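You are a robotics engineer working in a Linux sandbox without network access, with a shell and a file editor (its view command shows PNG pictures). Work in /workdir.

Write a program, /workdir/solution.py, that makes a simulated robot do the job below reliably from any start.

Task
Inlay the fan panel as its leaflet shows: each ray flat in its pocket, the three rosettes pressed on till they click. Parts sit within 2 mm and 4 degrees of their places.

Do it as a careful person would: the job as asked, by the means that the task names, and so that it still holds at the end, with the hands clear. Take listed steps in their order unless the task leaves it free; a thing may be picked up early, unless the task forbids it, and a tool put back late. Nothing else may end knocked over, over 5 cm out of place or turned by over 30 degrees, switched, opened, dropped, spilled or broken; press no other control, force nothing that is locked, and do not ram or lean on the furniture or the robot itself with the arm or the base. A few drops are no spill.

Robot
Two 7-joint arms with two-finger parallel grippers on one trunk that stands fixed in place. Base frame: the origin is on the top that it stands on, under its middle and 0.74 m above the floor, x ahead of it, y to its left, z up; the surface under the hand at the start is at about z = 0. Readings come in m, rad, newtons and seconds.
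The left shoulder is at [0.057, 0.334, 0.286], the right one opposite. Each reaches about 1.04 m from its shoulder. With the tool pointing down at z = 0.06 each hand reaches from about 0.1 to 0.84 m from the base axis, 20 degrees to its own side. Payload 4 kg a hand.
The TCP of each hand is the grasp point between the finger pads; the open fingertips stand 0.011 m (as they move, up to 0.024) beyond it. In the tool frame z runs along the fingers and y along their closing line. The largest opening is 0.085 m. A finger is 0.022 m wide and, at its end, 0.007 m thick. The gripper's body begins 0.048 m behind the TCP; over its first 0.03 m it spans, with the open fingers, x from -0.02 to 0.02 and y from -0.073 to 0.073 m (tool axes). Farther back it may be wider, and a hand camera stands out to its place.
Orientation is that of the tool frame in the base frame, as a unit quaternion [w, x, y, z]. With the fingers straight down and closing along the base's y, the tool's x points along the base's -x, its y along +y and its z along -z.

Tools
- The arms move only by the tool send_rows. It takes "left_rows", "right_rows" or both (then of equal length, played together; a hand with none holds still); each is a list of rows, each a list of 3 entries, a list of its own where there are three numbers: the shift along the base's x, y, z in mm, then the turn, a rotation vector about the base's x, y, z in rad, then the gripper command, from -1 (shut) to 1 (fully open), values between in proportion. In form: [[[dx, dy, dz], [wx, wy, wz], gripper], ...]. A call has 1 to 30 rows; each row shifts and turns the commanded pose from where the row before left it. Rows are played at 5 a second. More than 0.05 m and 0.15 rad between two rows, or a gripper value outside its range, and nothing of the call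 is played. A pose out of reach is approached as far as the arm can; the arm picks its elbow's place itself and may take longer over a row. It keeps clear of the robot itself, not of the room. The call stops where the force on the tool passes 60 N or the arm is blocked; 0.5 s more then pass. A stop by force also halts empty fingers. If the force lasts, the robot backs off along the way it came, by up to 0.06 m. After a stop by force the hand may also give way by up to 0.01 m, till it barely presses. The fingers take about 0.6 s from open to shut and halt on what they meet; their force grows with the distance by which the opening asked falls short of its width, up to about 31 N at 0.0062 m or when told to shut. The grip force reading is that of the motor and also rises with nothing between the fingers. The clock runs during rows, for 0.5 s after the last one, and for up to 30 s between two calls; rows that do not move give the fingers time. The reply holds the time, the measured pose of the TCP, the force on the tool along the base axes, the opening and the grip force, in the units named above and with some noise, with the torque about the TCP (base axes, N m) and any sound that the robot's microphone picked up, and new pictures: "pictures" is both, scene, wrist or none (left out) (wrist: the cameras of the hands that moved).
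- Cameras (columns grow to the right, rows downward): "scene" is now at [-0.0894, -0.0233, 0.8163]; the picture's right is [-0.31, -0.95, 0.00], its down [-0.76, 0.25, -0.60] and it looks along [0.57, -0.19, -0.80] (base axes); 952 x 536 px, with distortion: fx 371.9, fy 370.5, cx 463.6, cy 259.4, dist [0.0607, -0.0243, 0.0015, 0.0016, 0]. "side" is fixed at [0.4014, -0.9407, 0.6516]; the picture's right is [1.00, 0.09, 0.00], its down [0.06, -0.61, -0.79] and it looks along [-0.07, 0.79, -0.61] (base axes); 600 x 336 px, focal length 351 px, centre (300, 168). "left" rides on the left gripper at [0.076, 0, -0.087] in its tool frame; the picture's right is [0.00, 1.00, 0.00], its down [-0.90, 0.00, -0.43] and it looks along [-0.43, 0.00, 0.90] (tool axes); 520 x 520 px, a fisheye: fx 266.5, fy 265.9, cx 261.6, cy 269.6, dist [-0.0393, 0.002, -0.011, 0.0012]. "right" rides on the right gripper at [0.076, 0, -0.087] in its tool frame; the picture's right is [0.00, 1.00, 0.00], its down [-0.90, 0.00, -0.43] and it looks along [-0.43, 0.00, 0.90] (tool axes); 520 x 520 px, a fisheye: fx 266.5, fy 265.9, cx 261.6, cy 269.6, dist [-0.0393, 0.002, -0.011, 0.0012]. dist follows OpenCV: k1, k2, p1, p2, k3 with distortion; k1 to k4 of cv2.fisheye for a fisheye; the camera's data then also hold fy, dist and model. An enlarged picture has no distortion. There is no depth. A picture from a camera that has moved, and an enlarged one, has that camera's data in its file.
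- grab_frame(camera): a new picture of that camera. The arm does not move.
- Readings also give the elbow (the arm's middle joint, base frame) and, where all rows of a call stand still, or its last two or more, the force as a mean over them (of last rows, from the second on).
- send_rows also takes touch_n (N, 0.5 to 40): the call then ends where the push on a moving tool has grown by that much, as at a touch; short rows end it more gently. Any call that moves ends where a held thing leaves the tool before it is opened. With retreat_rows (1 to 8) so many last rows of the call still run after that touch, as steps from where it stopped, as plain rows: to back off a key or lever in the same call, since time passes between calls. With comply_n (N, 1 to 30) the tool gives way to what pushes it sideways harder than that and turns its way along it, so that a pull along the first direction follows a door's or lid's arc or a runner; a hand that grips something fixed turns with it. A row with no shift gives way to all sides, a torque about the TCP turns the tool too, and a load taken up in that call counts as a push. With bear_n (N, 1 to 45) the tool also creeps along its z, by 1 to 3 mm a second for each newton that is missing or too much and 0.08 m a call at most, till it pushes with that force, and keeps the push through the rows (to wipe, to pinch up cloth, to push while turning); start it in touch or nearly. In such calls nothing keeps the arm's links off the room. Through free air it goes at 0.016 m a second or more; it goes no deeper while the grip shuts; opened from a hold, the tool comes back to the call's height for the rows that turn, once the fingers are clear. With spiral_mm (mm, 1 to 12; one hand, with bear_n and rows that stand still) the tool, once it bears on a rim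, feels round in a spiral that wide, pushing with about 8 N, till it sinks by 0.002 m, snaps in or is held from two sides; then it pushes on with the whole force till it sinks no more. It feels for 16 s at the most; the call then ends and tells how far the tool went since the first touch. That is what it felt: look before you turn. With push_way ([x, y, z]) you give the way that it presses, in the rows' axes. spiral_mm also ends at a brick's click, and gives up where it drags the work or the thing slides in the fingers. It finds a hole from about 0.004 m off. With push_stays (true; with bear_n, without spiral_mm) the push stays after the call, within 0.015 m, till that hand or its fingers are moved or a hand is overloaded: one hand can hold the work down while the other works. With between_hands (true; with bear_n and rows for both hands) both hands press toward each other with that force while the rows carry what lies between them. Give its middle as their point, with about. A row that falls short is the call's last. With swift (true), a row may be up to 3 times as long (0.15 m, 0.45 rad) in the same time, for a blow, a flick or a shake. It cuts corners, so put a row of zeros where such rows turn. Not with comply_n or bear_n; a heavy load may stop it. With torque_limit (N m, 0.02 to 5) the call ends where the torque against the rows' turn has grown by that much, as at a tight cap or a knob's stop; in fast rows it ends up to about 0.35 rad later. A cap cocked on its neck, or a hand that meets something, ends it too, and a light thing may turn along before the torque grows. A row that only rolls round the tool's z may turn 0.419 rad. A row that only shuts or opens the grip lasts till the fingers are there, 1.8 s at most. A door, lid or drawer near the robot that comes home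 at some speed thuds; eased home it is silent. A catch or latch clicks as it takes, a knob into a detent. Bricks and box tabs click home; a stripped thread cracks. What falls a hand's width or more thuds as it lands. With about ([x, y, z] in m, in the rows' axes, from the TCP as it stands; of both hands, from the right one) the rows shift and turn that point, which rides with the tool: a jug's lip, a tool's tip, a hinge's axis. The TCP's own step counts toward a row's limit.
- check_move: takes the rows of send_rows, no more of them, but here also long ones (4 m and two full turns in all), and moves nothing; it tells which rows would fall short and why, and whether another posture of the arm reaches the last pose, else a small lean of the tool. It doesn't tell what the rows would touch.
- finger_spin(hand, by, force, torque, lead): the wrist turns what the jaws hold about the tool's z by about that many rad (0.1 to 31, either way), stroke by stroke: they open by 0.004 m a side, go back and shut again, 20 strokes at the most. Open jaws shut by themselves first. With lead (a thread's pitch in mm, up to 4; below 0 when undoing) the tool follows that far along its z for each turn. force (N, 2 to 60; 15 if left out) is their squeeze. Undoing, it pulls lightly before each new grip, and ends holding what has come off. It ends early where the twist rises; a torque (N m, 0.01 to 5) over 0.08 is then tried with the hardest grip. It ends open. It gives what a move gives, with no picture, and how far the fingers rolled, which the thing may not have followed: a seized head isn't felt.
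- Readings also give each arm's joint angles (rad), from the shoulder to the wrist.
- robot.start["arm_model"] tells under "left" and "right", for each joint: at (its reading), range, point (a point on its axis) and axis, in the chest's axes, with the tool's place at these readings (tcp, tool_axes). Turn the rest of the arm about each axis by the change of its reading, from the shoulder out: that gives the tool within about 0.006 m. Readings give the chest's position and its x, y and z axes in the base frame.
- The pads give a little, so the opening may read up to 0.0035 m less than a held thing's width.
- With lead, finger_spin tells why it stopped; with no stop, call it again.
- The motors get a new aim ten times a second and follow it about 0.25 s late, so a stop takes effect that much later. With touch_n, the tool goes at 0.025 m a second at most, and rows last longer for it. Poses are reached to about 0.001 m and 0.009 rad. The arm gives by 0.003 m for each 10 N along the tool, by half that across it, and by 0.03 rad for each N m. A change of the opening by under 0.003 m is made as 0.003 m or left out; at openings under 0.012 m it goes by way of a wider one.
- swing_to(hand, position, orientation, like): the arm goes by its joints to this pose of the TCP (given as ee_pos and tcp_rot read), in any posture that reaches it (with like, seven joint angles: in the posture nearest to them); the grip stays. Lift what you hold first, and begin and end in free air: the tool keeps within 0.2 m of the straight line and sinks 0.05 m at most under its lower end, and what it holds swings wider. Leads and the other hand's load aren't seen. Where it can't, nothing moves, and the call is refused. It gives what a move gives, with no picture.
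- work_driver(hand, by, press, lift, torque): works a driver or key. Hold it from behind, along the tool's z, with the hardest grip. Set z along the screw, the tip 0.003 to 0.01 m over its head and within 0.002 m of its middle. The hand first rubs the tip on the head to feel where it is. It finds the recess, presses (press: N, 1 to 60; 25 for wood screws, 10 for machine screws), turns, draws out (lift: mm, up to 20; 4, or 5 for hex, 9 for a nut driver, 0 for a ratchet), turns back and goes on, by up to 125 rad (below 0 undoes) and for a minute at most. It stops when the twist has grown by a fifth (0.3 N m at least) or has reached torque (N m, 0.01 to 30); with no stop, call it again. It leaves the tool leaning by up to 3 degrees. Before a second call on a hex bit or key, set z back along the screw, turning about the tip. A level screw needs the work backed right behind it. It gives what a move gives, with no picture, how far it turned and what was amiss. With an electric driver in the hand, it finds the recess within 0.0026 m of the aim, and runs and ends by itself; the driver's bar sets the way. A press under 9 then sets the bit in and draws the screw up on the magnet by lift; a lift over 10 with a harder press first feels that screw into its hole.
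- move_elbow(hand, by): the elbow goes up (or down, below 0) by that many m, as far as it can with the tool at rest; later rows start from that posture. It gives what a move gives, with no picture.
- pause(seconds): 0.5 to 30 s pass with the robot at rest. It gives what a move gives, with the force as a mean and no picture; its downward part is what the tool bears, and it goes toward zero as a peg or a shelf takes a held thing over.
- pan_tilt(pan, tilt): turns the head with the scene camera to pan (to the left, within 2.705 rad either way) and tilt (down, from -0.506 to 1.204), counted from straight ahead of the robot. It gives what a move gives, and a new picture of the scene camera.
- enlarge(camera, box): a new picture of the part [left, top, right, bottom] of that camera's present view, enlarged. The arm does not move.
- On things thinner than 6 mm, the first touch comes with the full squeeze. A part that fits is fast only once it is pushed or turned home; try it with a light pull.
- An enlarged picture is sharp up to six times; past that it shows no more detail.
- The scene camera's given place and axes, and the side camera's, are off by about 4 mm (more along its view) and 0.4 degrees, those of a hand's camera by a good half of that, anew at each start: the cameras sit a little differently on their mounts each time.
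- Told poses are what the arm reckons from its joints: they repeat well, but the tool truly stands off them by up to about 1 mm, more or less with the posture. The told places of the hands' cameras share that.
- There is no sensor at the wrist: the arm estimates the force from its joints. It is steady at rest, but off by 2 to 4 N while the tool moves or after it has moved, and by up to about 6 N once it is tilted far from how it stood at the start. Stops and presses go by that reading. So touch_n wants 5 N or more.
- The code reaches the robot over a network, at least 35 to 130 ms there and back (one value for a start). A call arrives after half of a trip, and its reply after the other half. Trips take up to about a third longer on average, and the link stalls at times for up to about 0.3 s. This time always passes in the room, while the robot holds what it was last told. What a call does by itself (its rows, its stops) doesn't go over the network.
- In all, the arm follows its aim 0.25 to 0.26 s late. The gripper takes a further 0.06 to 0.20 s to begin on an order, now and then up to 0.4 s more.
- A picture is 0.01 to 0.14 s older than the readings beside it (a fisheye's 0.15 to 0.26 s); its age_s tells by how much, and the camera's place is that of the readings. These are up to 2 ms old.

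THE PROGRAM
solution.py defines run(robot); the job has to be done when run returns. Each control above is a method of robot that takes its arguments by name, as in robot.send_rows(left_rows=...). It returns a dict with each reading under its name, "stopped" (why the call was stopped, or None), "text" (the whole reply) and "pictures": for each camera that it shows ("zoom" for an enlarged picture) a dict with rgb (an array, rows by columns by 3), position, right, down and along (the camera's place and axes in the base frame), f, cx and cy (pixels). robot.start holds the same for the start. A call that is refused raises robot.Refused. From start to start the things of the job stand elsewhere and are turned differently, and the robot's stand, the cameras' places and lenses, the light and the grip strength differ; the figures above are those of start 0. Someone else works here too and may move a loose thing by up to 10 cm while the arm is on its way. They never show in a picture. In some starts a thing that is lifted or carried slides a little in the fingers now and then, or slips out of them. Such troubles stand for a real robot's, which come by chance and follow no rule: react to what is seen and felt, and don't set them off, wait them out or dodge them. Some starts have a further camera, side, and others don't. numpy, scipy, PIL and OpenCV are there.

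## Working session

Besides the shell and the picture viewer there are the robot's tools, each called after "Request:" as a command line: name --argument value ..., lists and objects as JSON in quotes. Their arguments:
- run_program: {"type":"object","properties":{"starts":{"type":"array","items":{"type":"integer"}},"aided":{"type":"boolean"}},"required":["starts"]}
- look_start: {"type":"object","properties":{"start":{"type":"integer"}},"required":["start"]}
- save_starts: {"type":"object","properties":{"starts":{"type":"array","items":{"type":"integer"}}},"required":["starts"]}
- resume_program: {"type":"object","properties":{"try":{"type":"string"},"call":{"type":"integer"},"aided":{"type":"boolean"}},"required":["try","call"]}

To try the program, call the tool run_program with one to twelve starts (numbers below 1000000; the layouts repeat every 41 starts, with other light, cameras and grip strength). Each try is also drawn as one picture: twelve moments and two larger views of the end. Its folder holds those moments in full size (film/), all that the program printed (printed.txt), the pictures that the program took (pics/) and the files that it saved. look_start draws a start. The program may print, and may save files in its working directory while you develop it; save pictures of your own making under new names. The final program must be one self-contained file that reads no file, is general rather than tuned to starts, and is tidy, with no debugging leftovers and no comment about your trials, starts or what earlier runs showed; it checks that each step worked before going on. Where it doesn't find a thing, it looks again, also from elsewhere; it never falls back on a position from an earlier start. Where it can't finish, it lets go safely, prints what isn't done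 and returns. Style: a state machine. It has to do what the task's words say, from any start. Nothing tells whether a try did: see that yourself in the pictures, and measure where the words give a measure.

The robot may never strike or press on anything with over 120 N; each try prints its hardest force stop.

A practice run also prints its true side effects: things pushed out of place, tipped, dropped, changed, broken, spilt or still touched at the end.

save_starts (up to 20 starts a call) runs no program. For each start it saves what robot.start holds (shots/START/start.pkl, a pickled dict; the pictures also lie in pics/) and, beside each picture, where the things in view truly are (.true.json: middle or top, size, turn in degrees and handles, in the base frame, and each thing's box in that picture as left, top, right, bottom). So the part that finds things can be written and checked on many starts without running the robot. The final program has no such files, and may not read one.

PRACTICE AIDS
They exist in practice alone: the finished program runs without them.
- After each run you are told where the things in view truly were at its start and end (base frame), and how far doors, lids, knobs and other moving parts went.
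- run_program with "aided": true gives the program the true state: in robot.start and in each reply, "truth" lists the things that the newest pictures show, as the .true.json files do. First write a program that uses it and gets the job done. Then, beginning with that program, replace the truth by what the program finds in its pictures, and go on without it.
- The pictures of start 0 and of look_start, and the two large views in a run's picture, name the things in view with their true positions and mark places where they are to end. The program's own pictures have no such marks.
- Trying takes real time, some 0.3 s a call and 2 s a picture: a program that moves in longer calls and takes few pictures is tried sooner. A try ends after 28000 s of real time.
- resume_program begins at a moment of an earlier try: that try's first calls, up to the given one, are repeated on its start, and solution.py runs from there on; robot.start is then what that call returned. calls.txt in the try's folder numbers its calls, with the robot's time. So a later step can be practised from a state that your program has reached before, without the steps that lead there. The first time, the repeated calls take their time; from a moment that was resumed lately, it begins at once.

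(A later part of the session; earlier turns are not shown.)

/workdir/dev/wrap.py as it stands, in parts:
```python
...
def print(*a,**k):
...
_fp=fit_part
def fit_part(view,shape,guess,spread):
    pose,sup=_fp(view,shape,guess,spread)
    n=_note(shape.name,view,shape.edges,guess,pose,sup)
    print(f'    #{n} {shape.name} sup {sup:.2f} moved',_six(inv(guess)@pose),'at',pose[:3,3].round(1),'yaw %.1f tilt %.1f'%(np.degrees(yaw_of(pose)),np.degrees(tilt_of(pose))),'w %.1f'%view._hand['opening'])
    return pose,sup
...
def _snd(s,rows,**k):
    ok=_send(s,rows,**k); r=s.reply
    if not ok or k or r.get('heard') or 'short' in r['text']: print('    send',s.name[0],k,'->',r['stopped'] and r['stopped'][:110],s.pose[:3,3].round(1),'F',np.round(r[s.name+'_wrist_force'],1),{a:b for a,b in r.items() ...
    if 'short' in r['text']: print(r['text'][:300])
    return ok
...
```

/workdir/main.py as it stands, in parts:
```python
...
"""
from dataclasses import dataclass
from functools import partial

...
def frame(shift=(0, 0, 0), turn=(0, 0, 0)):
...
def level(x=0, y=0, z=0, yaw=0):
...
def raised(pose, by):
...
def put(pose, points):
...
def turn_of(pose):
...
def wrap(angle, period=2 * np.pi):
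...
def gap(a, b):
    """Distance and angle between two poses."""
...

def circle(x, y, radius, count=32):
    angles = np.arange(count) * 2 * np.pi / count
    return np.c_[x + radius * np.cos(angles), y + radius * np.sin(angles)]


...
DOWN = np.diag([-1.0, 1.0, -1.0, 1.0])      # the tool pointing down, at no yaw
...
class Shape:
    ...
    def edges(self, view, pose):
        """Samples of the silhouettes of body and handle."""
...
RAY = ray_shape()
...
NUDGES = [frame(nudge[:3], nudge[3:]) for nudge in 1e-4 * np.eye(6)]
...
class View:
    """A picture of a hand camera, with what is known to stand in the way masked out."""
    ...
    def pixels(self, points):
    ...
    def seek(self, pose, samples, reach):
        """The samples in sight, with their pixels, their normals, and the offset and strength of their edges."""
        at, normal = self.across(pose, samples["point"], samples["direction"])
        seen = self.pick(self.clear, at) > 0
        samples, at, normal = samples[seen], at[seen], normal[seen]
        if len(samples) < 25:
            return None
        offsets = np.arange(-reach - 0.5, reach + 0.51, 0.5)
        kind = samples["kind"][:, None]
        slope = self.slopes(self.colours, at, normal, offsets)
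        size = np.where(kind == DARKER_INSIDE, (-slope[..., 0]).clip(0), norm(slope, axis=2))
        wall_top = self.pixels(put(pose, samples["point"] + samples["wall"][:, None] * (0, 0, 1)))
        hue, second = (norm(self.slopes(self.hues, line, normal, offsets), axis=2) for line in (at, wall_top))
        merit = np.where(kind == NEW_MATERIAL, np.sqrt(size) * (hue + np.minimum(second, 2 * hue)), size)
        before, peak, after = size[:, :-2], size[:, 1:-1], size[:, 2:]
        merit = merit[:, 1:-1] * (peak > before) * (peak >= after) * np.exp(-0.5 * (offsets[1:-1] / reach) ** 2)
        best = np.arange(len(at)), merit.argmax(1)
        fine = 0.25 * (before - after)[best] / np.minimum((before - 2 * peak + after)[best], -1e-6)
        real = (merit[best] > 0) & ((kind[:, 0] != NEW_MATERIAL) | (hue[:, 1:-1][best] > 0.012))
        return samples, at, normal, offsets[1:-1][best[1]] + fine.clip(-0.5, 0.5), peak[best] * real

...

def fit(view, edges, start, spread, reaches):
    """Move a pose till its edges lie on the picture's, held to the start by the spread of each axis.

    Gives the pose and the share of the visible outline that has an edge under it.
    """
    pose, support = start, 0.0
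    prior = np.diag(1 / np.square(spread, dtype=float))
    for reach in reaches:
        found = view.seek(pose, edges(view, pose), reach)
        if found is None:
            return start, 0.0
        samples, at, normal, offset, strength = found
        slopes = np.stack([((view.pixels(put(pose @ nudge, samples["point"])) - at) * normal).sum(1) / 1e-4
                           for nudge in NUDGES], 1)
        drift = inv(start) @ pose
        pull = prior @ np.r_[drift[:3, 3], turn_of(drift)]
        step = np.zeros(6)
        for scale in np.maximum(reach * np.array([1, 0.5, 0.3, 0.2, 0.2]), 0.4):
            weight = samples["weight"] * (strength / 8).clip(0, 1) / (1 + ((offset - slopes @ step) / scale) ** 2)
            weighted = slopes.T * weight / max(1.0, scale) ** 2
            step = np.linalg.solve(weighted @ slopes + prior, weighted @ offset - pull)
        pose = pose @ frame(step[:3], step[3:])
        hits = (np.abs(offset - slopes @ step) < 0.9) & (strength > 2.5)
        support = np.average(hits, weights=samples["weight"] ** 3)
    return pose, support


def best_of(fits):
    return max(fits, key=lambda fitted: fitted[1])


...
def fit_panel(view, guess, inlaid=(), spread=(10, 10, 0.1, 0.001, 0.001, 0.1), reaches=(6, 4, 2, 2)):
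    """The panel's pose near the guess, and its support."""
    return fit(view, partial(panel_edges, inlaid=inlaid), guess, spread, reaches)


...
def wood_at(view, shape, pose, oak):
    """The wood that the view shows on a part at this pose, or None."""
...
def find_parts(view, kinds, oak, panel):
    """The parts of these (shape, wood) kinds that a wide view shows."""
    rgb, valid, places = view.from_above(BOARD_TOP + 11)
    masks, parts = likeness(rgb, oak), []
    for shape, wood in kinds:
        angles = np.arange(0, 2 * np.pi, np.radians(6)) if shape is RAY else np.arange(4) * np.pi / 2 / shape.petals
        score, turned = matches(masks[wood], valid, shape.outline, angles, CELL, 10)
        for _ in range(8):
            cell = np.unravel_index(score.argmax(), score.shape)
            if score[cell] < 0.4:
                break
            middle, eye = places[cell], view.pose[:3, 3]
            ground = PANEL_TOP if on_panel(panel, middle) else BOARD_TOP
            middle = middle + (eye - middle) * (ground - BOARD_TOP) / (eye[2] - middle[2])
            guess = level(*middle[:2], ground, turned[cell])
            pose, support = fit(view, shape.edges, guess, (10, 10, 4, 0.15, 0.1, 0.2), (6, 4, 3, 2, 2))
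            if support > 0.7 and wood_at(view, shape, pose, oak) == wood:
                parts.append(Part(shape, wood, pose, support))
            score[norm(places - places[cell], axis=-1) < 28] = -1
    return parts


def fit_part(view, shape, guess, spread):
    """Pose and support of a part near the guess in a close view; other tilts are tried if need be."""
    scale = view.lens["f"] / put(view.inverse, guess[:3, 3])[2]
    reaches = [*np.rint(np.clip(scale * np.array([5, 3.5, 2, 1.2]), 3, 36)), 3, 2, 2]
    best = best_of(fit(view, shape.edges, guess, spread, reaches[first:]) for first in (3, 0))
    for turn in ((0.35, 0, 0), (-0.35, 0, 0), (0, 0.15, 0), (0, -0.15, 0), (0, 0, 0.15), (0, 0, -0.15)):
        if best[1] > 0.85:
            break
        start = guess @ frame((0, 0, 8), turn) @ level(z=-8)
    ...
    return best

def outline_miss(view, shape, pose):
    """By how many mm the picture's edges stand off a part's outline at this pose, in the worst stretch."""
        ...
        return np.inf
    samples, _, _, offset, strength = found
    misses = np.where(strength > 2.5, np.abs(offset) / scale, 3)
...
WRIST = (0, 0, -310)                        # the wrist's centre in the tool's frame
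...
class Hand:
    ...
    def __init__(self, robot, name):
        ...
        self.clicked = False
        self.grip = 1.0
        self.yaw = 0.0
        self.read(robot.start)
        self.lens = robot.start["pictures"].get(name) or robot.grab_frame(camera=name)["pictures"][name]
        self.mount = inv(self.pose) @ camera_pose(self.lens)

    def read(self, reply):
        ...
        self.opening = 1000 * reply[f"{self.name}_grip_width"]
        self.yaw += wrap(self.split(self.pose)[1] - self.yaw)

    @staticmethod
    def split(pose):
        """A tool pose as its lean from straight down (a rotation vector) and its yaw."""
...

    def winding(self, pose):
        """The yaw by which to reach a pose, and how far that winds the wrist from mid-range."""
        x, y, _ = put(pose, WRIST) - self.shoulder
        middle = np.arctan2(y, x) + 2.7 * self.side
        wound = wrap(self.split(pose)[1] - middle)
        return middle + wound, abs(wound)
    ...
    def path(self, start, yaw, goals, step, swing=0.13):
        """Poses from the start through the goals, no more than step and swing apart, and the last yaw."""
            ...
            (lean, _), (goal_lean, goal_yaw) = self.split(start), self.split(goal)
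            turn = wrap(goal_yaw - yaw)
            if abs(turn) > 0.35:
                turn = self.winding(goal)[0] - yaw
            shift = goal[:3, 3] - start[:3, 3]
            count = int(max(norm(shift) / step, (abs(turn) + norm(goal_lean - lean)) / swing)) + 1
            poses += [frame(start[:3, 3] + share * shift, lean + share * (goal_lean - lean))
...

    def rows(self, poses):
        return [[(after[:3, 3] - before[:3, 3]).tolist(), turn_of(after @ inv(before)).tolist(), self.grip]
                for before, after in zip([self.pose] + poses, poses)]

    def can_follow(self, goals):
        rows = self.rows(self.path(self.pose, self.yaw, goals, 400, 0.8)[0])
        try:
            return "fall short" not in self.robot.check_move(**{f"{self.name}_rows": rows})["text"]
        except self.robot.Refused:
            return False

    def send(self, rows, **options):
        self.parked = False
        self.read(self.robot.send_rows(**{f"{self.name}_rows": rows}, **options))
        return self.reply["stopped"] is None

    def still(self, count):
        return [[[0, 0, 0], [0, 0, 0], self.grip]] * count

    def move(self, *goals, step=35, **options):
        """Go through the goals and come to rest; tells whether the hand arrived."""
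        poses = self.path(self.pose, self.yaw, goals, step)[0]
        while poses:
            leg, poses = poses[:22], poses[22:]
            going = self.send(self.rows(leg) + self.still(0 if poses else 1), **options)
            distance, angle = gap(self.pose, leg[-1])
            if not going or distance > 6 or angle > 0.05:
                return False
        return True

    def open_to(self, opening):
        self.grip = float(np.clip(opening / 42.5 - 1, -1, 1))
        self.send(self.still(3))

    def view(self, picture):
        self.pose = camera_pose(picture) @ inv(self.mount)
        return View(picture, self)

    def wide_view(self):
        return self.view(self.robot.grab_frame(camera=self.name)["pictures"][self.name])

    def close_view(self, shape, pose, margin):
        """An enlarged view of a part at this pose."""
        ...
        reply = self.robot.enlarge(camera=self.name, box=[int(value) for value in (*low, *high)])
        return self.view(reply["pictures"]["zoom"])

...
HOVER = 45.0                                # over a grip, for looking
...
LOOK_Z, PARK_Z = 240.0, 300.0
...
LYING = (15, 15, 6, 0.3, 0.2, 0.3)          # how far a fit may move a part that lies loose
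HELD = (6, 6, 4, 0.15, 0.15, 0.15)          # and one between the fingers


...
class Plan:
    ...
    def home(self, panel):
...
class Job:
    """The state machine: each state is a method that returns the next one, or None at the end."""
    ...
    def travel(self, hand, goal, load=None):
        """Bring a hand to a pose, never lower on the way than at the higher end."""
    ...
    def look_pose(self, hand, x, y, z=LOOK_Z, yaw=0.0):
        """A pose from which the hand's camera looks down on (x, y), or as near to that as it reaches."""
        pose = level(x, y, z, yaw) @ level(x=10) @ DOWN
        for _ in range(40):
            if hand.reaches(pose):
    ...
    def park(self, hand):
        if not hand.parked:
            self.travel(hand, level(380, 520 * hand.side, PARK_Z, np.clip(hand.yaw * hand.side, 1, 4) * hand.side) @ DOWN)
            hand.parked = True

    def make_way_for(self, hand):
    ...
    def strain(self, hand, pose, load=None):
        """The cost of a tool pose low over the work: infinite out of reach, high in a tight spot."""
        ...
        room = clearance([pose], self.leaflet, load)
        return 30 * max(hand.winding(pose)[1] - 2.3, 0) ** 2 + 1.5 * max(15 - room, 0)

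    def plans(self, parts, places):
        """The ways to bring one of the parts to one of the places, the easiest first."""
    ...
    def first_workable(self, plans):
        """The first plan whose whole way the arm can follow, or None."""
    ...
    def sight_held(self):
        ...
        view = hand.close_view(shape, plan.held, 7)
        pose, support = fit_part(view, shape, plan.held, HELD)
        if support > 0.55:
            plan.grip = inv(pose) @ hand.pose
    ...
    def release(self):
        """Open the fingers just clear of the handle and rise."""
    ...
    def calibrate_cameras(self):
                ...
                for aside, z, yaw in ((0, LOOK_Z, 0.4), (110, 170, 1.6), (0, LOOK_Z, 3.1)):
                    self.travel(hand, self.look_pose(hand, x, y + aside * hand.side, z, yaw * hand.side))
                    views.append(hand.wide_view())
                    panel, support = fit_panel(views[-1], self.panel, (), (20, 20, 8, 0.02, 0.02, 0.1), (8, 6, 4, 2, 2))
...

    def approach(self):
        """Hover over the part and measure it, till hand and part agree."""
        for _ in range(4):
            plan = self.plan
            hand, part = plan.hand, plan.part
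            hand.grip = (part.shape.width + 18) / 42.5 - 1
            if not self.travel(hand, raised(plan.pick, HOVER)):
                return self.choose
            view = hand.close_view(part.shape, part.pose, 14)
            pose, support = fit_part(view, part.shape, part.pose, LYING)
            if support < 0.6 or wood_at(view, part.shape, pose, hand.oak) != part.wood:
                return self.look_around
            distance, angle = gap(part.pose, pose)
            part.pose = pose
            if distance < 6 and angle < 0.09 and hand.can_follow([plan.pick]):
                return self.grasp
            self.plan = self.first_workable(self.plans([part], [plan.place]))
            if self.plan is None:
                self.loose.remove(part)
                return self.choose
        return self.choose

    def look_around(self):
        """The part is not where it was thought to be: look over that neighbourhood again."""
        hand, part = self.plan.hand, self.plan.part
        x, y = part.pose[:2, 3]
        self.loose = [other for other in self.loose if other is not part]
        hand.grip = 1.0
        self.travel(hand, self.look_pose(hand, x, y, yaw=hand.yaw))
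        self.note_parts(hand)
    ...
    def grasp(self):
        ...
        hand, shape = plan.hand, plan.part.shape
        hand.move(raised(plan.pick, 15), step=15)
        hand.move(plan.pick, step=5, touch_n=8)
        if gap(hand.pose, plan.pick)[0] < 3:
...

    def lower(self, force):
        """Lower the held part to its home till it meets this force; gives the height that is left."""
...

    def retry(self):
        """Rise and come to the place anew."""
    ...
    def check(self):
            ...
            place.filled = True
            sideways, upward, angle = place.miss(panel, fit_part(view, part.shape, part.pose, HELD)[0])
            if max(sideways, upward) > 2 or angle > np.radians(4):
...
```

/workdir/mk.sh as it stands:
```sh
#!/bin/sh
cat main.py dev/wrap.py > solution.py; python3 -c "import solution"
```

View /workdir/v.png

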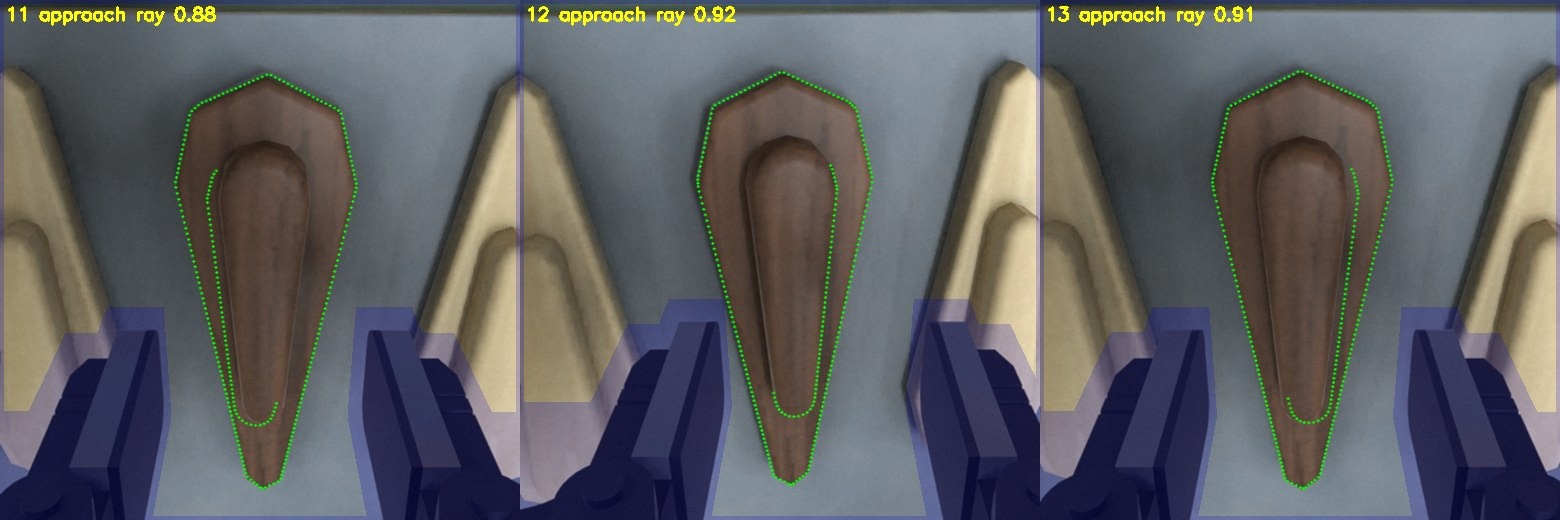

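```bash
cd /workdir && cp main.py dev/main_v2.py && python3 - <<'E'
s=open('main.py').read()
def rep(a,b,n=1):
    global s
    assert s.count(a)==n,(a,s.count(a))
    s=s.replace(a,b)

rep('''def circle(x, y, radius, count=32):''','''def blend(a, b, share):
    """The pose that lies this share of the way from a to b."""
    between = inv(a) @ b
    return a @ frame(share * between[:3, 3], share * turn_of(between))


def circle(x, y, radius, count=32):''')

# multi-view fit
a=s.index('def fit(view, edges, start, spread, reaches):'); b=s.index('def best_of(fits):')
s=s[:a]+'''def fit(views, edges, start, spread, reaches):
    """Move a pose till its edges lie on the pictures', held to the start by the spread of each axis.

    Gives the pose and the share of the visible outline that has an edge under it, in the worst view.
    """
    pose, support = start, 0.0
    prior = np.diag(1 / np.square(spread, dtype=float))
    for reach in reaches:
        found = [view.seek(pose, edges(view, pose), reach) for view in views]
        if None in found:
            return start, 0.0
        samples, slopes, offset, strength = map(np.concatenate, zip(*found))
        drift = inv(start) @ pose
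        pull = prior @ np.r_[drift[:3, 3], turn_of(drift)]
        step = np.zeros(6)
        for scale in np.maximum(reach * np.array([1, 0.5, 0.3, 0.2, 0.2]), 0.4):
            weight = samples["weight"] * (strength / 8).clip(0, 1) / (1 + ((offset - slopes @ step) / scale) ** 2)
            weighted = slopes.T * weight / max(1.0, scale) ** 2
            step = np.linalg.solve(weighted @ slopes + prior, weighted @ offset - pull)
        pose = pose @ frame(step[:3], step[3:])
        support = min(np.average((np.abs(offset - slopes @ step) < 0.9) & (strength > 2.5),
                                 weights=samples["weight"] ** 3) for samples, slopes, offset, strength in found)
    return pose, support


'''+s[b:]
rep('''        """The samples in sight, with their pixels, their normals, and the offset and strength of their edges."""''',
'''        """The samples in sight, how each shifts with the pose, and the offset and strength of its edge."""''')
rep('''        return samples, at, normal, offsets[1:-1][best[1]] + fine.clip(-0.5, 0.5), peak[best] * real''',
'''        shifts = [((self.pixels(put(pose @ nudge, samples["point"])) - at) * normal).sum(1) / 1e-4 for nudge in NUDGES]
        return samples, np.stack(shifts, 1), offsets[1:-1][best[1]] + fine.clip(-0.5, 0.5), peak[best] * real''')
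rep('''    samples, _, _, offset, strength = found''','''    samples, _, offset, strength = found''')
rep('return fit(view, partial(panel_edges','return fit([view], partial(panel_edges')
rep('pose, support = fit(view, shape.edges, guess, (10, 10, 4','pose, support = fit([view], shape.edges, guess, (10, 10, 4')
a=s.index('def fit_part(view, shape, guess, spread):'); b=s.index('def outline_miss(')
s=s[:a]+'''def fit_part(views, shape, guess, spread):
    """Pose and support of a part near the guess in close views; other tilts are tried if need be."""
    scale = views[0].lens["f"] / put(views[0].inverse, guess[:3, 3])[2]
    reaches = [*np.rint(np.clip(scale * np.array([5, 3.5, 2, 1.2]), 3, 36)), 3, 2, 2]
    best = best_of(fit(views, shape.edges, guess, spread, reaches[first:]) for first in (3, 0))
    for turn in np.kron(np.diag(np.minimum(spread[3:], (0.35, 0.15, 0.15))), [[1], [-1]]):
        if best[1] > 0.85:
            break
        start = guess @ frame((0, 0, 8), turn) @ level(z=-8)
        best = best_of([best, fit(views, shape.edges, start, spread, reaches)])
    return best


'''+s[b:]

# Hand
rep('''        self.grip = 1.0
        self.yaw = 0.0
        self.read(robot.start)
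        self.lens = robot.start["pictures"].get(name) or robot.grab_frame(camera=name)["pictures"][name]
''','''        self.grip = 1.0
        self.read(robot.start)
        self.aim = self.pose                # where the rows sent so far lead; the arm scatters about it
        self.lens = robot.start["pictures"].get(name) or robot.grab_frame(camera=name)["pictures"][name]
''')
rep('''        self.yaw += wrap(self.split(self.pose)[1] - self.yaw)
''','''        rough = self.bearing(self.pose) + self.side * (np.pi - reply[f"{self.name}_joint angles"][6])
        self.yaw = rough + wrap(self.split(self.pose)[1] - rough)
''')
rep('''    def winding(self, pose):
        """The yaw by which to reach a pose, and how far that winds the wrist from mid-range."""
        x, y, _ = put(pose, WRIST) - self.shoulder
        middle = np.arctan2(y, x) + 2.7 * self.side
''','''    def bearing(self, pose):
        """The direction from the shoulder to the wrist, seen from above."""
        x, y, _ = put(pose, WRIST) - self.shoulder
        return np.arctan2(y, x)

    def winding(self, pose):
        """The yaw by which to reach a pose, and how far that winds the wrist from mid-range."""
        middle = self.bearing(pose) + np.pi * self.side
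''')
rep('''            turn = wrap(goal_yaw - yaw)
            if abs(turn) > 0.35:
                turn = self.winding(goal)[0] - yaw
            shift = goal[:3, 3] - start[:3, 3]
''','''            shift, turn = goal[:3, 3] - start[:3, 3], wrap(goal_yaw - yaw)
            if abs(turn) > 0.35 or norm(shift[:2]) > 100:
                turn = self.winding(goal)[0] - yaw
''')
a=s.index('    def rows(self, poses):'); b=s.index('    def close_view(')
s=s[:a]+'''    def rows(self, poses):
        return [[(after[:3, 3] - before[:3, 3]).tolist(), turn_of(after @ inv(before)).tolist(), self.grip]
                for before, after in zip([self.aim] + poses, poses)]

    def can_follow(self, goals):
        rows = self.rows(self.path(self.aim, self.yaw, goals, 400, 0.8)[0])
        try:
            return "fall short" not in self.robot.check_move(**{f"{self.name}_rows": rows})["text"]
        except self.robot.Refused:
            return False

    def send(self, poses, **options):
        """Play one row to each pose; tells whether all were played to their end."""
        self.parked = False
        self.read(self.robot.send_rows(**{f"{self.name}_rows": self.rows(poses)}, **options))
        played = self.reply["stopped"] is None and "out of reach" not in self.reply["text"]
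        self.aim = blend(poses[-1], self.pose, 0.35) if played and "bear_n" not in options else self.pose
        return played

    def move(self, *goals, step=35, **options):
        """Go through the goals and come to rest; tells whether the hand arrived."""
        poses = self.path(self.aim, self.yaw, goals, step)[0] + [goals[-1]]
        legs = np.array_split(poses, len(poses) // 28 + 1)
        return all(self.send(list(leg), **options) for leg in legs) and gap(self.pose, goals[-1])[0] < 6

    def swing(self, pose):
        """Go to a pose by the joints, into the plain posture with the elbow up."""
        x, y, z, w = Rotation.from_matrix(pose[:3, :3]).as_quat()
        bearing, yaw = self.bearing(pose), self.winding(pose)[0]
        like = [-self.side * bearing, 0.4, 0, 1.5, 0, 1.3, np.pi - self.side * (yaw - bearing)]
        self.read(self.robot.swing_to(hand=self.name, position=(pose[:3, 3] / 1000).tolist(),
                                      orientation=[w, x, y, z], like=like))
        self.aim = self.pose

    def open_to(self, opening):
        self.grip = float(np.clip(opening / 42.5 - 1, -1, 1))
        self.send([self.aim] * 3)

    def bear(self, force, **options):
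        """Push down with this force."""
        self.send([self.aim] * 6, bear_n=force, push_way=[0, 0, -1], **options)

    def wide_view(self):
        return View(self.robot.grab_frame(camera=self.name)["pictures"][self.name], self)

'''+s[b:]
rep('''        return self.view(reply["pictures"]["zoom"])''','''        return View(reply["pictures"]["zoom"], self)''')
rep('''HELD = (6, 6, 4, 0.15, 0.15, 0.15)          # and one between the fingers''',
'''HELD = (6, 6, 4, 0.15, 0.15, 0.15)          # and one between the fingers
HELD_RAY = (6, 6, 4, 0.002, 0.15, 0.15)     # whose flat sides keep it from rolling''')
rep('''        pose = level(x, y, z, yaw) @ level(x=10) @ DOWN
''','''        least = hand.side * hand.bearing(level(x, y) @ DOWN) + 0.5
        pose = level(x, y, z, hand.side * max(hand.side * yaw, least)) @ level(x=10) @ DOWN
''')
rep('''        if not hand.parked:
            self.travel(hand, level(380, 520 * hand.side, PARK_Z, np.clip(hand.yaw * hand.side, 1, 4) * hand.side) @ DOWN)
            hand.parked = True
''','''        """Take a hand out of the way, and set its arm right if that has wound itself up."""
        if hand.parked:
            return
        goal = level(380, 520 * hand.side, PARK_Z, np.clip(hand.yaw * hand.side, 1.2, 5.5) * hand.side) @ DOWN
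        if not self.travel(hand, goal) or hand.reply[f"{hand.name}_elbow"][2] < 0.58:
            hand.move(raised(hand.pose, PARK_Z - hand.pose[2, 3]))
            with suppress(self.robot.Refused):
                hand.swing(goal)
        hand.parked = True
''')
rep('from dataclasses import dataclass\n','from contextlib import suppress\nfrom dataclasses import dataclass\n')
rep('30 * max(hand.winding(pose)[1] - 2.3, 0) ** 2','60 * max(hand.winding(pose)[1] - 2.5, 0) ** 2')
rep('''        pose, support = fit_part(view, shape, plan.held, HELD)
''','''        pose, support = fit_part([view], shape, plan.held, HELD_RAY if shape is RAY else HELD)
''')
rep('''fit_part(view, part.shape, part.pose, HELD)[0])''','''fit_part([view], part.shape, part.pose, HELD)[0])''')
rep('''                    self.travel(hand, self.look_pose(hand, x, y + aside * hand.side, z, yaw * hand.side))
                    views''','''                    if not self.travel(hand, self.look_pose(hand, x, y + aside * hand.side, z, yaw * hand.side)):
                        self.park(hand)
                        break
                    views''')
a=s.index('    def approach(self):'); b=s.index('    def look_around(self):')
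s=s[:a]+'''    def approach(self):
        """Measure the part from beside its grip and from over it, till hand and part agree."""
        for _ in range(3):
            plan = self.plan
            hand, part = plan.hand, plan.part
            hand.grip = (part.shape.width + 18) / 42.5 - 1
            over = raised(plan.pick, HOVER)
            beside = min((frame(sign * 55 * over[:3, 1] * (1, 1, 0) + (0, 0, 15)) @ over for sign in (1, -1)),
                         key=lambda pose: self.strain(hand, pose))
            views, pose = [], part.pose
            for station in (beside, over):
                if not self.travel(hand, station):
                    self.park(hand)
                    return self.choose
                views.append(hand.close_view(part.shape, pose, 14))
                pose, support = fit_part(views, part.shape, pose, LYING)
                if support < 0.55 or wood_at(views[-1], part.shape, pose, hand.oak) != part.wood:
                    return self.look_around
            distance, angle = gap(part.pose, pose)
            part.pose = pose
            if distance < 12 and angle < 0.25 and hand.can_follow([raised(plan.pick, 30), plan.pick]):
                return self.grasp
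            self.plan = self.first_workable(self.plans([part], [plan.place]))
            if self.plan is None:
                self.loose.remove(part)
                return self.choose
        return self.choose

'''+s[b:]
rep('''        hand.move(raised(plan.pick, 15), step=15)
''','''        hand.move(raised(plan.pick, 30), plan.pick @ level(z=-15), step=15)
''')
a=s.index('    def lower(self, force):'); b=s.index('    def retry(self):')
s=s[:a]+'''    def lower(self, force, slack):
        """Lower the held part to its home, feeling round if it lands on a rim; tells whether it went in."""
        plan = self.plan
        hand, goal = plan.hand, plan.home(self.panel) @ plan.grip
        hand.move(raised(goal, plan.part.shape.entry + 2), step=4)
        hand.move(raised(goal, -0.5), step=3, touch_n=force)
        if hand.pose[2, 3] - goal[2, 3] > slack:
            hand.bear(force, spiral_mm=3)
        return hand.pose[2, 3] - goal[2, 3] < slack

    def lay_in(self):
        """Lower the ray onto the floor of its pocket."""
        if not self.lower(10, 3):
            return self.retry
        self.release()
        return self.check

    def press_on(self):
        """Set the rosette on its peg and press till it clicks."""
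        hand = self.plan.hand
        hand.clicked = False
        if not self.lower(10, 5):
            return self.retry
        for force in (30, 44):
            if not hand.clicked:
                hand.bear(force)
        if not hand.clicked:
            return self.retry
        self.release()
        return self.check

'''+s[b:]
open('main.py','w').write(s)

w=open('dev/wrap.py').read()
w=w.replace('''def fit_part(view,shape,guess,spread):
    pose,sup=_fp(view,shape,guess,spread)
''','''def fit_part(views,shape,guess,spread):
    pose,sup=_fp(views,shape,guess,spread); view=views[-1]
    tr=[t for t in view._hand['truth'] or [] if shape.name in t['name'] and norm(1000*np.array(t['centre'])-put(pose,(0,0,11.5)))<15]
    if tr: print('        truth-est',(1000*np.array(tr[0]['centre'])-put(pose,(0,0,11.5))).round(1),'yaw',tr[0]['yaw'],'tilt',tr[0]['tilt'])
''')
w=w.replace("or 'short' in r['text']: print('    send'","or 'out of reach' in r['text']: print('    send'")
w=w.replace("""    if 'short' in r['text']: print(r['text'][:300])""","""    if 'out of reach' in r['text'] or 'spiral_mm' in k: print('     ',[x for x in r['text'].split(chr(10)) if not x.startswith(('left_','right_','chest','head','t:','truth'))])""")
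open('dev/wrap.py','w').write(w)
E
./mk.sh
python3 - <<'E'
src=open('/workdir/main.py').read()+f'''

def run(robot):
    job=Job(robot); h,l=job.hands; h.grip=-1.0
    def txt(h): return [x for x in h.reply['text'].split(chr(10)) if not x.startswith(('left_','right_','chest','head'))]
    P=h.pose.copy(); print(P[:3,3], h.yaw, l.yaw)
    for dx,dy,da in ((0,0,0),(-1,0,0),(3.5,0,0),(1,3,0),(1,0,1.2)):
        g=frame((dx,dy,0))@P@level(yaw=np.radians(da))
        h.move(raised(g,4),step=4); h.move(raised(g,-7),step=3,touch_n=10); a=h.pose.copy()
        h.bear(10,spiral_mm=3); print(dx,dy,da,(a-P)[:3,3].round(1),'->',(h.pose-P)[:3,3].round(1),np.degrees(turn_of(h.pose@inv(P))).round(1),h.reply['right_wrist_force'],txt(h))
        h.move(raised(h.pose,P[2,3]+4-h.pose[2,3]),step=4)
    l.swing(level(380,520,300,1.2)@DOWN); print(l.reply['left_joint angles'],l.reply['left_elbow'],l.yaw,txt(l))
'''
open('/workdir/solution.py','w').write(src)
E
```

```text
(no output)
```

Request:
resume_program --try "011_start4" --call 45

```text
start 4: the program ran to its end; ended at 132 s after 23 calls; force stops 0; side effects: sun ray4 is still touched; picture: runs/016_start4/film.png
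truly, at the start (base frame, m): fan panel middle [0.309, 0.06, 0.021], turned -88.0 degrees; walnut ray middle [0.305, 0.34, 0.021], turned -90.0 degrees; lime ray middle [0.195, -0.233, 0.021], turned 90.0 degrees; cherry ray middle [0.185, 0.34, 0.021], turned -90.0 degrees; lime ray middle [0.365, 0.34, 0.021], turned 90.0 degrees; walnut ray middle [0.335, -0.233, 0.021], turned 90.0 degrees; lime ray middle [0.447, -0.28, 0.021], turned -118.0 degrees; cherry ray middle [0.265, -0.233, 0.021], turned -90.0 degrees; lime ray middle [0.245, 0.34, 0.021], turned 90.0 degrees; walnut ray middle [0.425, 0.34, 0.021], turned -90.0 degrees; large rosette middle [0.319, -0.402, 0.02], turned -93.0 degrees; small rosette middle [0.182, 0.447, 0.02], turned -162.0 degrees; small rosette middle [0.295, 0.46, 0.02], turned -90.0 degrees; fan panel leaflet middle [0.57, 0.05, 0.133], turned -90.0 degrees; duster middle [0.507, 0.592, 0.018], its own corners [[0.566, 0.649, 0.003], [0.609, 0.572, 0.007], [0.37, 0.54, 0.001], [0.538, 0.665, 0.009]], 31% lying open; orange t-shirt middle [0.241, 0.627, 0.043], its own corners (two of the hem, then the upper outer ends) [[0.25, 0.533, 0.004], [0.224, 0.637, 0.002], [0.369, 0.547, 0.011], [0.175, 0.562, 0.001]], the middle of its top edge [0.274, 0.737, 0.004], 12% lying open
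truly, at the end (base frame, m): fan panel middle [0.309, 0.06, 0.021], turned -88.0 degrees; walnut ray middle [0.305, 0.34, 0.021], turned -90.0 degrees; lime ray middle [0.195, -0.233, 0.021], turned 90.0 degrees; cherry ray middle [0.185, 0.34, 0.021], turned -90.0 degrees; lime ray middle [0.365, 0.34, 0.021], turned 90.0 degrees; walnut ray middle [0.262, 0.157, 0.042], turned 82.0 degrees; lime ray middle [0.447, -0.28, 0.021], turned -118.0 degrees; cherry ray middle [0.265, -0.233, 0.021], turned -90.0 degrees; lime ray middle [0.245, 0.34, 0.021], turned 90.0 degrees; walnut ray middle [0.425, 0.34, 0.021], turned -90.0 degrees; large rosette middle [0.319, -0.402, 0.02], turned -93.0 degrees; small rosette middle [0.182, 0.447, 0.02], turned -162.0 degrees; small rosette middle [0.295, 0.46, 0.02], turned -90.0 degrees; ray board middle [0.305, 0.385, 0.005], turned -90.0 degrees; orange t-shirt middle [0.241, 0.627, 0.043], its own corners (two of the hem, then the upper outer ends) [[0.25, 0.533, 0.004], [0.224, 0.637, 0.002], [0.369, 0.547, 0.011], [0.175, 0.562, 0.001]], the middle of its top edge [0.274, 0.737, 0.004], 12% lying open; duster middle [0.507, 0.592, 0.018], its own corners [[0.566, 0.649, 0.003], [0.609, 0.572, 0.007], [0.37, 0.54, 0.001], [0.538, 0.665, 0.009]], 31% lying open
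[262.3 172.2  62.5] -1.6967810898333062 7.286506524934474
0 0 0 [-0.3  0.7 -0.1] -> [ 1.4  1.5 -6.8] [-0.3 -1.  -0.3] [0.2, -0.7, -0.5] ['t: 72.5', "right joints allow a turn about the tool's z of: [4.014, -3.491]", 'the right tool went since the first touch: [0.0012, 0.0006, -0.0066]', 'stopped in row 6 (right hand): it sank and bears again, or is held from two sides; the commanded pose is now the measured one']
-1 0 0 [-0.7  0.1  0. ] -> [ 1.2  1.5 -6.9] [-0.1 -0.8 -0. ] [1.5, 0.3, 1.6] ['t: 83.4', "right joints allow a turn about the tool's z of: [4.014, -3.491]", 'the right tool went since the first touch: [0.0018, 0.0012, -0.0069]', 'stopped in row 6 (right hand): it sank and bears again, or is held from two sides; the commanded pose is now the measured one']
3.5 0 0 [3.4 0.3 0.2] -> [ 0.9  1.1 -7. ] [ 0.1 -1.  -0. ] [1.8, 2.1, 1.3] ['t: 92.4', "right joints allow a turn about the tool's z of: [4.014, -3.491]", 'the right tool went since the first touch: [-0.0023, 0.0006, -0.0071]', 'stopped in row 6 (right hand): it sank and bears again, or is held from two sides; the commanded pose is now the measured one']
1 3 0 [ 0.8  2.9 -0.3] -> [ 1.1 -0.3 -7. ] [-0.1 -0.7 -0. ] [-0.3, 0.5, 0.0] ['t: 103.9', "right joints allow a turn about the tool's z of: [4.014, -3.491]", 'the right tool went since the first touch: [0.0002, -0.0032, -0.0064]', 'stopped in row 6 (right hand): it sank and bears again, or is held from two sides; the commanded pose is now the measured one']
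1 0 1.2 [ 1.1  0.1 -0.9] -> [ 1.4 -0.2 -7. ] [-0.3 -0.2 -0.3] [0.4, -0.1, 1.4] ['t: 115.0', "right joints allow a turn about the tool's z of: [4.014, -3.491]", 'the right tool went since the first touch: [0.0003, -0.0003, -0.0061]', 'stopped in row 6 (right hand): it sank and bears again, or is held from two sides; the commanded pose is now the measured one']
[-0.532, 0.173, 0.01, 1.691, -0.003, 1.283, 2.482] [0.1199, 0.371, 0.6999] 1.2037503749544207 ['t: 132.2']
```

```bash
cd /workdir && ./mk.sh
```

```text
(no output)
```

Request:
run_program --starts '[1,3,4,5]' --aided true

```text
start 1: the program ran to its end; ended at 455 s after 336 calls; force stops 0; side effects: none; picture: runs/017_start1/film.png
truly, at the start (base frame, m): fan panel middle [0.29, -0.149, 0.021], turned -84.0 degrees; walnut ray middle [0.305, 0.14, 0.021], turned -90.0 degrees; lime ray middle [0.195, -0.433, 0.021], turned 90.0 degrees; cherry ray middle [0.185, 0.14, 0.021], turned -90.0 degrees; lime ray middle [0.365, 0.14, 0.021], turned 90.0 degrees; walnut ray middle [0.48, -0.519, 0.015], turned 91.0 degrees; lime ray middle [0.394, -0.482, 0.021], turned 85.0 degrees; cherry ray middle [0.265, -0.433, 0.021], turned -90.0 degrees; lime ray middle [0.245, 0.14, 0.021], turned 90.0 degrees; walnut ray middle [0.425, 0.14, 0.021], turned -90.0 degrees; large rosette middle [0.27, -0.609, 0.02], turned -94.0 degrees; small rosette middle [0.223, 0.25, 0.02], turned 134.0 degrees; small rosette middle [0.295, 0.26, 0.02], turned -90.0 degrees; fan panel leaflet middle [0.574, -0.156, 0.133], turned -90.0 degrees; ray board middle [0.305, 0.185, 0.005], turned -90.0 degrees; rosette board middle [0.305, -0.485, 0.005], turned -90.0 degrees
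truly, at the end (base frame, m): fan panel middle [0.29, -0.149, 0.021], turned -84.0 degrees; walnut ray middle [0.256, -0.251, 0.032], turned -75.0 degrees; lime ray middle [0.195, -0.433, 0.021], turned 90.0 degrees; cherry ray middle [0.312, -0.211, 0.032], turned -35.0 degrees; lime ray middle [0.319, -0.112, 0.032], turned 26.0 degrees; walnut ray middle [0.329, -0.145, 0.032], turned 6.0 degrees; lime ray middle [0.326, -0.179, 0.032], turned -14.0 degrees; cherry ray middle [0.299, -0.083, 0.032], turned 45.0 degrees; lime ray middle [0.27, -0.064, 0.032], turned 66.0 degrees; walnut ray middle [0.237, -0.056, 0.032], turned 86.0 degrees; large rosette middle [0.27, -0.609, 0.02], turned -94.0 degrees; small rosette middle [0.223, 0.25, 0.02], turned 134.0 degrees; small rosette middle [0.295, 0.26, 0.02], turned -90.0 degrees; rosette board middle [0.305, -0.485, 0.005], turned -90.0 degrees; orange t-shirt middle [0.241, 0.427, 0.043], its own corners (two of the hem, then the upper outer ends) [[0.25, 0.333, 0.004], [0.224, 0.437, 0.002], [0.369, 0.347, 0.011], [0.175, 0.362, 0.001]], the middle of its top edge [0.274, 0.537, 0.004], 12% lying open; duster middle [0.507, 0.392, 0.018], its own corners [[0.566, 0.449, 0.003], [0.609, 0.372, 0.007], [0.37, 0.34, 0.001], [0.538, 0.465, 0.009]], 31% lying open
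Stopping: the lime ray in pocket 2 won't go home
Not done: lime ray in pocket 2, large rosette, right small rosette, left small rosette

start 3: the program ran to its end; ended at 555 s after 417 calls; force stops 0; side effects: none; picture: runs/017_start3/film.png
truly, at the start (base frame, m): fan panel middle [0.259, 0.006, 0.021], turned -88.0 degrees; walnut ray middle [0.305, 0.29, 0.021], turned -90.0 degrees; lime ray middle [0.195, -0.283, 0.021], turned 90.0 degrees; cherry ray middle [0.185, 0.29, 0.021], turned -90.0 degrees; lime ray middle [0.381, 0.311, 0.021], turned 91.0 degrees; walnut ray middle [0.351, -0.423, 0.021], turned -139.0 degrees; lime ray middle [0.495, -0.311, 0.017], turned 178.0 degrees; cherry ray middle [0.265, -0.283, 0.021], turned -90.0 degrees; lime ray middle [0.245, 0.29, 0.021], turned 90.0 degrees; walnut ray middle [0.476, 0.35, 0.018], turned -119.0 degrees; large rosette middle [0.205, -0.438, 0.02], turned -20.0 degrees; small rosette middle [0.205, 0.41, 0.02], turned -90.0 degrees; small rosette middle [0.277, 0.418, 0.02], turned 35.0 degrees; fan panel leaflet middle [0.582, 0.03, 0.133], turned -90.0 degrees; duster middle [0.507, 0.542, 0.018], its own corners [[0.566, 0.599, 0.003], [0.609, 0.522, 0.007], [0.37, 0.49, 0.001], [0.538, 0.615, 0.009]], 31% lying open; ray board middle [0.305, 0.335, 0.005], turned -90.0 degrees
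truly, at the end (base frame, m): fan panel middle [0.258, 0.001, 0.021], turned -89.0 degrees; walnut ray middle [0.296, 0.002, 0.032], turned 1.0 degrees; lime ray middle [0.245, 0.087, 0.032], turned 61.0 degrees; cherry ray middle [0.272, 0.065, 0.032], turned 41.0 degrees; lime ray middle [0.29, 0.036, 0.032], turned 21.0 degrees; walnut ray middle [0.215, -0.097, 0.032], turned -79.0 degrees; lime ray middle [0.247, -0.085, 0.032], turned -59.0 degrees; cherry ray middle [0.274, -0.062, 0.032], turned -39.0 degrees; lime ray middle [0.29, -0.032, 0.032], turned -19.0 degrees; walnut ray middle [0.212, 0.099, 0.032], turned 81.0 degrees; large rosette middle [0.196, 0.001, 0.043], turned -29.0 degrees; small rosette middle [0.205, 0.41, 0.02], turned -90.0 degrees; small rosette middle [0.172, -0.158, 0.039], turned 52.0 degrees; orange t-shirt middle [0.241, 0.577, 0.043], its own corners (two of the hem, then the upper outer ends) [[0.25, 0.483, 0.004], [0.224, 0.587, 0.002], [0.369, 0.497, 0.011], [0.175, 0.512, 0.001]], the middle of its top edge [0.274, 0.687, 0.004], 12% lying open; duster middle [0.507, 0.542, 0.018], its own corners [[0.566, 0.599, 0.003], [0.609, 0.522, 0.007], [0.37, 0.49, 0.001], [0.538, 0.615, 0.009]], 31% lying open; ray board middle [0.305, 0.335, 0.005], turned -90.0 degrees
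The right small rosette has clicked, but looks out of true.
Stopping: the left small rosette won't go home
Not done: left small rosette

start 4: the program ran to its end; ended at 552 s after 413 calls; force stops 0; side effects: none; picture: runs/017_start4/film.png
truly, at the start (base frame, m): fan panel middle [0.309, 0.06, 0.021], turned -88.0 degrees; walnut ray middle [0.305, 0.34, 0.021], turned -90.0 degrees; lime ray middle [0.195, -0.233, 0.021], turned 90.0 degrees; cherry ray middle [0.185, 0.34, 0.021], turned -90.0 degrees; lime ray middle [0.365, 0.34, 0.021], turned 90.0 degrees; walnut ray middle [0.335, -0.233, 0.021], turned 90.0 degrees; lime ray middle [0.447, -0.28, 0.021], turned -118.0 degrees; cherry ray middle [0.265, -0.233, 0.021], turned -90.0 degrees; lime ray middle [0.245, 0.34, 0.021], turned 90.0 degrees; walnut ray middle [0.425, 0.34, 0.021], turned -90.0 degrees; large rosette middle [0.319, -0.402, 0.02], turned -93.0 degrees; small rosette middle [0.182, 0.447, 0.02], turned -162.0 degrees; small rosette middle [0.295, 0.46, 0.02], turned -90.0 degrees; fan panel leaflet middle [0.57, 0.05, 0.133], turned -90.0 degrees; duster middle [0.507, 0.592, 0.018], its own corners [[0.566, 0.649, 0.003], [0.609, 0.572, 0.007], [0.37, 0.54, 0.001], [0.538, 0.665, 0.009]], 31% lying open; orange t-shirt middle [0.241, 0.627, 0.043], its own corners (two of the hem, then the upper outer ends) [[0.25, 0.533, 0.004], [0.224, 0.637, 0.002], [0.369, 0.547, 0.011], [0.175, 0.562, 0.001]], the middle of its top edge [0.274, 0.737, 0.004], 12% lying open
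truly, at the end (base frame, m): fan panel middle [0.309, 0.06, 0.021], turned -88.0 degrees; walnut ray middle [0.347, 0.061, 0.032], turned 2.0 degrees; lime ray middle [0.34, 0.095, 0.032], turned 22.0 degrees; cherry ray middle [0.322, 0.124, 0.032], turned 42.0 degrees; lime ray middle [0.295, 0.146, 0.032], turned 62.0 degrees; walnut ray middle [0.261, 0.157, 0.032], turned 82.0 degrees; lime ray middle [0.301, -0.027, 0.032], turned -58.0 degrees; cherry ray middle [0.327, -0.004, 0.032], turned -38.0 degrees; lime ray middle [0.343, 0.027, 0.032], turned -18.0 degrees; walnut ray middle [0.269, -0.04, 0.032], turned -78.0 degrees; large rosette middle [0.248, 0.058, 0.043], turned -88.0 degrees; small rosette middle [0.182, 0.447, 0.02], turned -162.0 degrees; small rosette middle [0.227, -0.101, 0.039], turned -88.0 degrees; orange t-shirt middle [0.241, 0.627, 0.043], its own corners (two of the hem, then the upper outer ends) [[0.25, 0.533, 0.004], [0.224, 0.637, 0.002], [0.369, 0.547, 0.011], [0.175, 0.562, 0.001]], the middle of its top edge [0.274, 0.737, 0.004], 12% lying open; duster middle [0.507, 0.592, 0.018], its own corners [[0.566, 0.649, 0.003], [0.609, 0.572, 0.007], [0.37, 0.54, 0.001], [0.538, 0.665, 0.009]], 31% lying open; ray board middle [0.305, 0.385, 0.005], turned -90.0 degrees
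Stopping: the left small rosette won't go home
Not done: left small rosette

start 5: the program ran to its end; ended at 654 s after 606 calls; force stops 0; side effects: none; picture: runs/017_start5/film.png
truly, at the start (base frame, m): fan panel middle [0.301, -0.004, 0.021], turned 170.0 degrees; walnut ray middle [0.355, 0.29, 0.021], turned -90.0 degrees; lime ray middle [0.245, -0.283, 0.021], turned 90.0 degrees; cherry ray middle [0.235, 0.29, 0.021], turned -90.0 degrees; lime ray middle [0.415, 0.29, 0.021], turned 90.0 degrees; walnut ray middle [0.385, -0.283, 0.021], turned 90.0 degrees; lime ray middle [0.479, -0.351, 0.021], turned -104.0 degrees; cherry ray middle [0.315, -0.283, 0.021], turned -90.0 degrees; lime ray middle [0.295, 0.29, 0.021], turned 90.0 degrees; walnut ray middle [0.475, 0.29, 0.021], turned -90.0 degrees; large rosette middle [0.348, -0.418, 0.02], turned -19.0 degrees; small rosette middle [0.392, 0.411, 0.02], turned -173.0 degrees; small rosette middle [0.318, 0.39, 0.02], turned -93.0 degrees; duster middle [0.557, 0.542, 0.018], its own corners [[0.616, 0.599, 0.003], [0.659, 0.522, 0.007], [0.42, 0.49, 0.001], [0.588, 0.615, 0.009]], 31% lying open; fan panel leaflet middle [0.623, -0.043, 0.133], turned -90.0 degrees; ray board middle [0.355, 0.335, 0.005], turned -90.0 degrees
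truly, at the end (base frame, m): fan panel middle [0.301, -0.004, 0.021], turned 170.0 degrees; walnut ray middle [0.212, 0.056, 0.032], turned -180.0 degrees; lime ray middle [0.218, 0.022, 0.032], turned -160.0 degrees; cherry ray middle [0.235, -0.008, 0.032], turned -140.0 degrees; lime ray middle [0.389, -0.007, 0.032], turned -40.0 degrees; walnut ray middle [0.405, 0.023, 0.032], turned -20.0 degrees; lime ray middle [0.262, -0.03, 0.032], turned -120.0 degrees; cherry ray middle [0.362, -0.03, 0.032], turned -60.0 degrees; lime ray middle [0.329, -0.041, 0.032], turned -80.0 degrees; walnut ray middle [0.294, -0.042, 0.032], turned -100.0 degrees; large rosette middle [0.311, 0.056, 0.043], turned -10.0 degrees; small rosette middle [0.472, 0.056, 0.039], turned 171.0 degrees; small rosette middle [0.16, 0.11, 0.039], turned -100.0 degrees; orange t-shirt middle [0.291, 0.577, 0.043], its own corners (two of the hem, then the upper outer ends) [[0.3, 0.483, 0.004], [0.274, 0.587, 0.002], [0.419, 0.497, 0.011], [0.225, 0.512, 0.001]], the middle of its top edge [0.324, 0.687, 0.004], 12% lying open; duster middle [0.557, 0.542, 0.018], its own corners [[0.616, 0.599, 0.003], [0.659, 0.522, 0.007], [0.42, 0.49, 0.001], [0.588, 0.615, 0.009]], 31% lying open; rosette board middle [0.355, -0.335, 0.005], turned -90.0 degrees
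The fan panel is inlaid.
```

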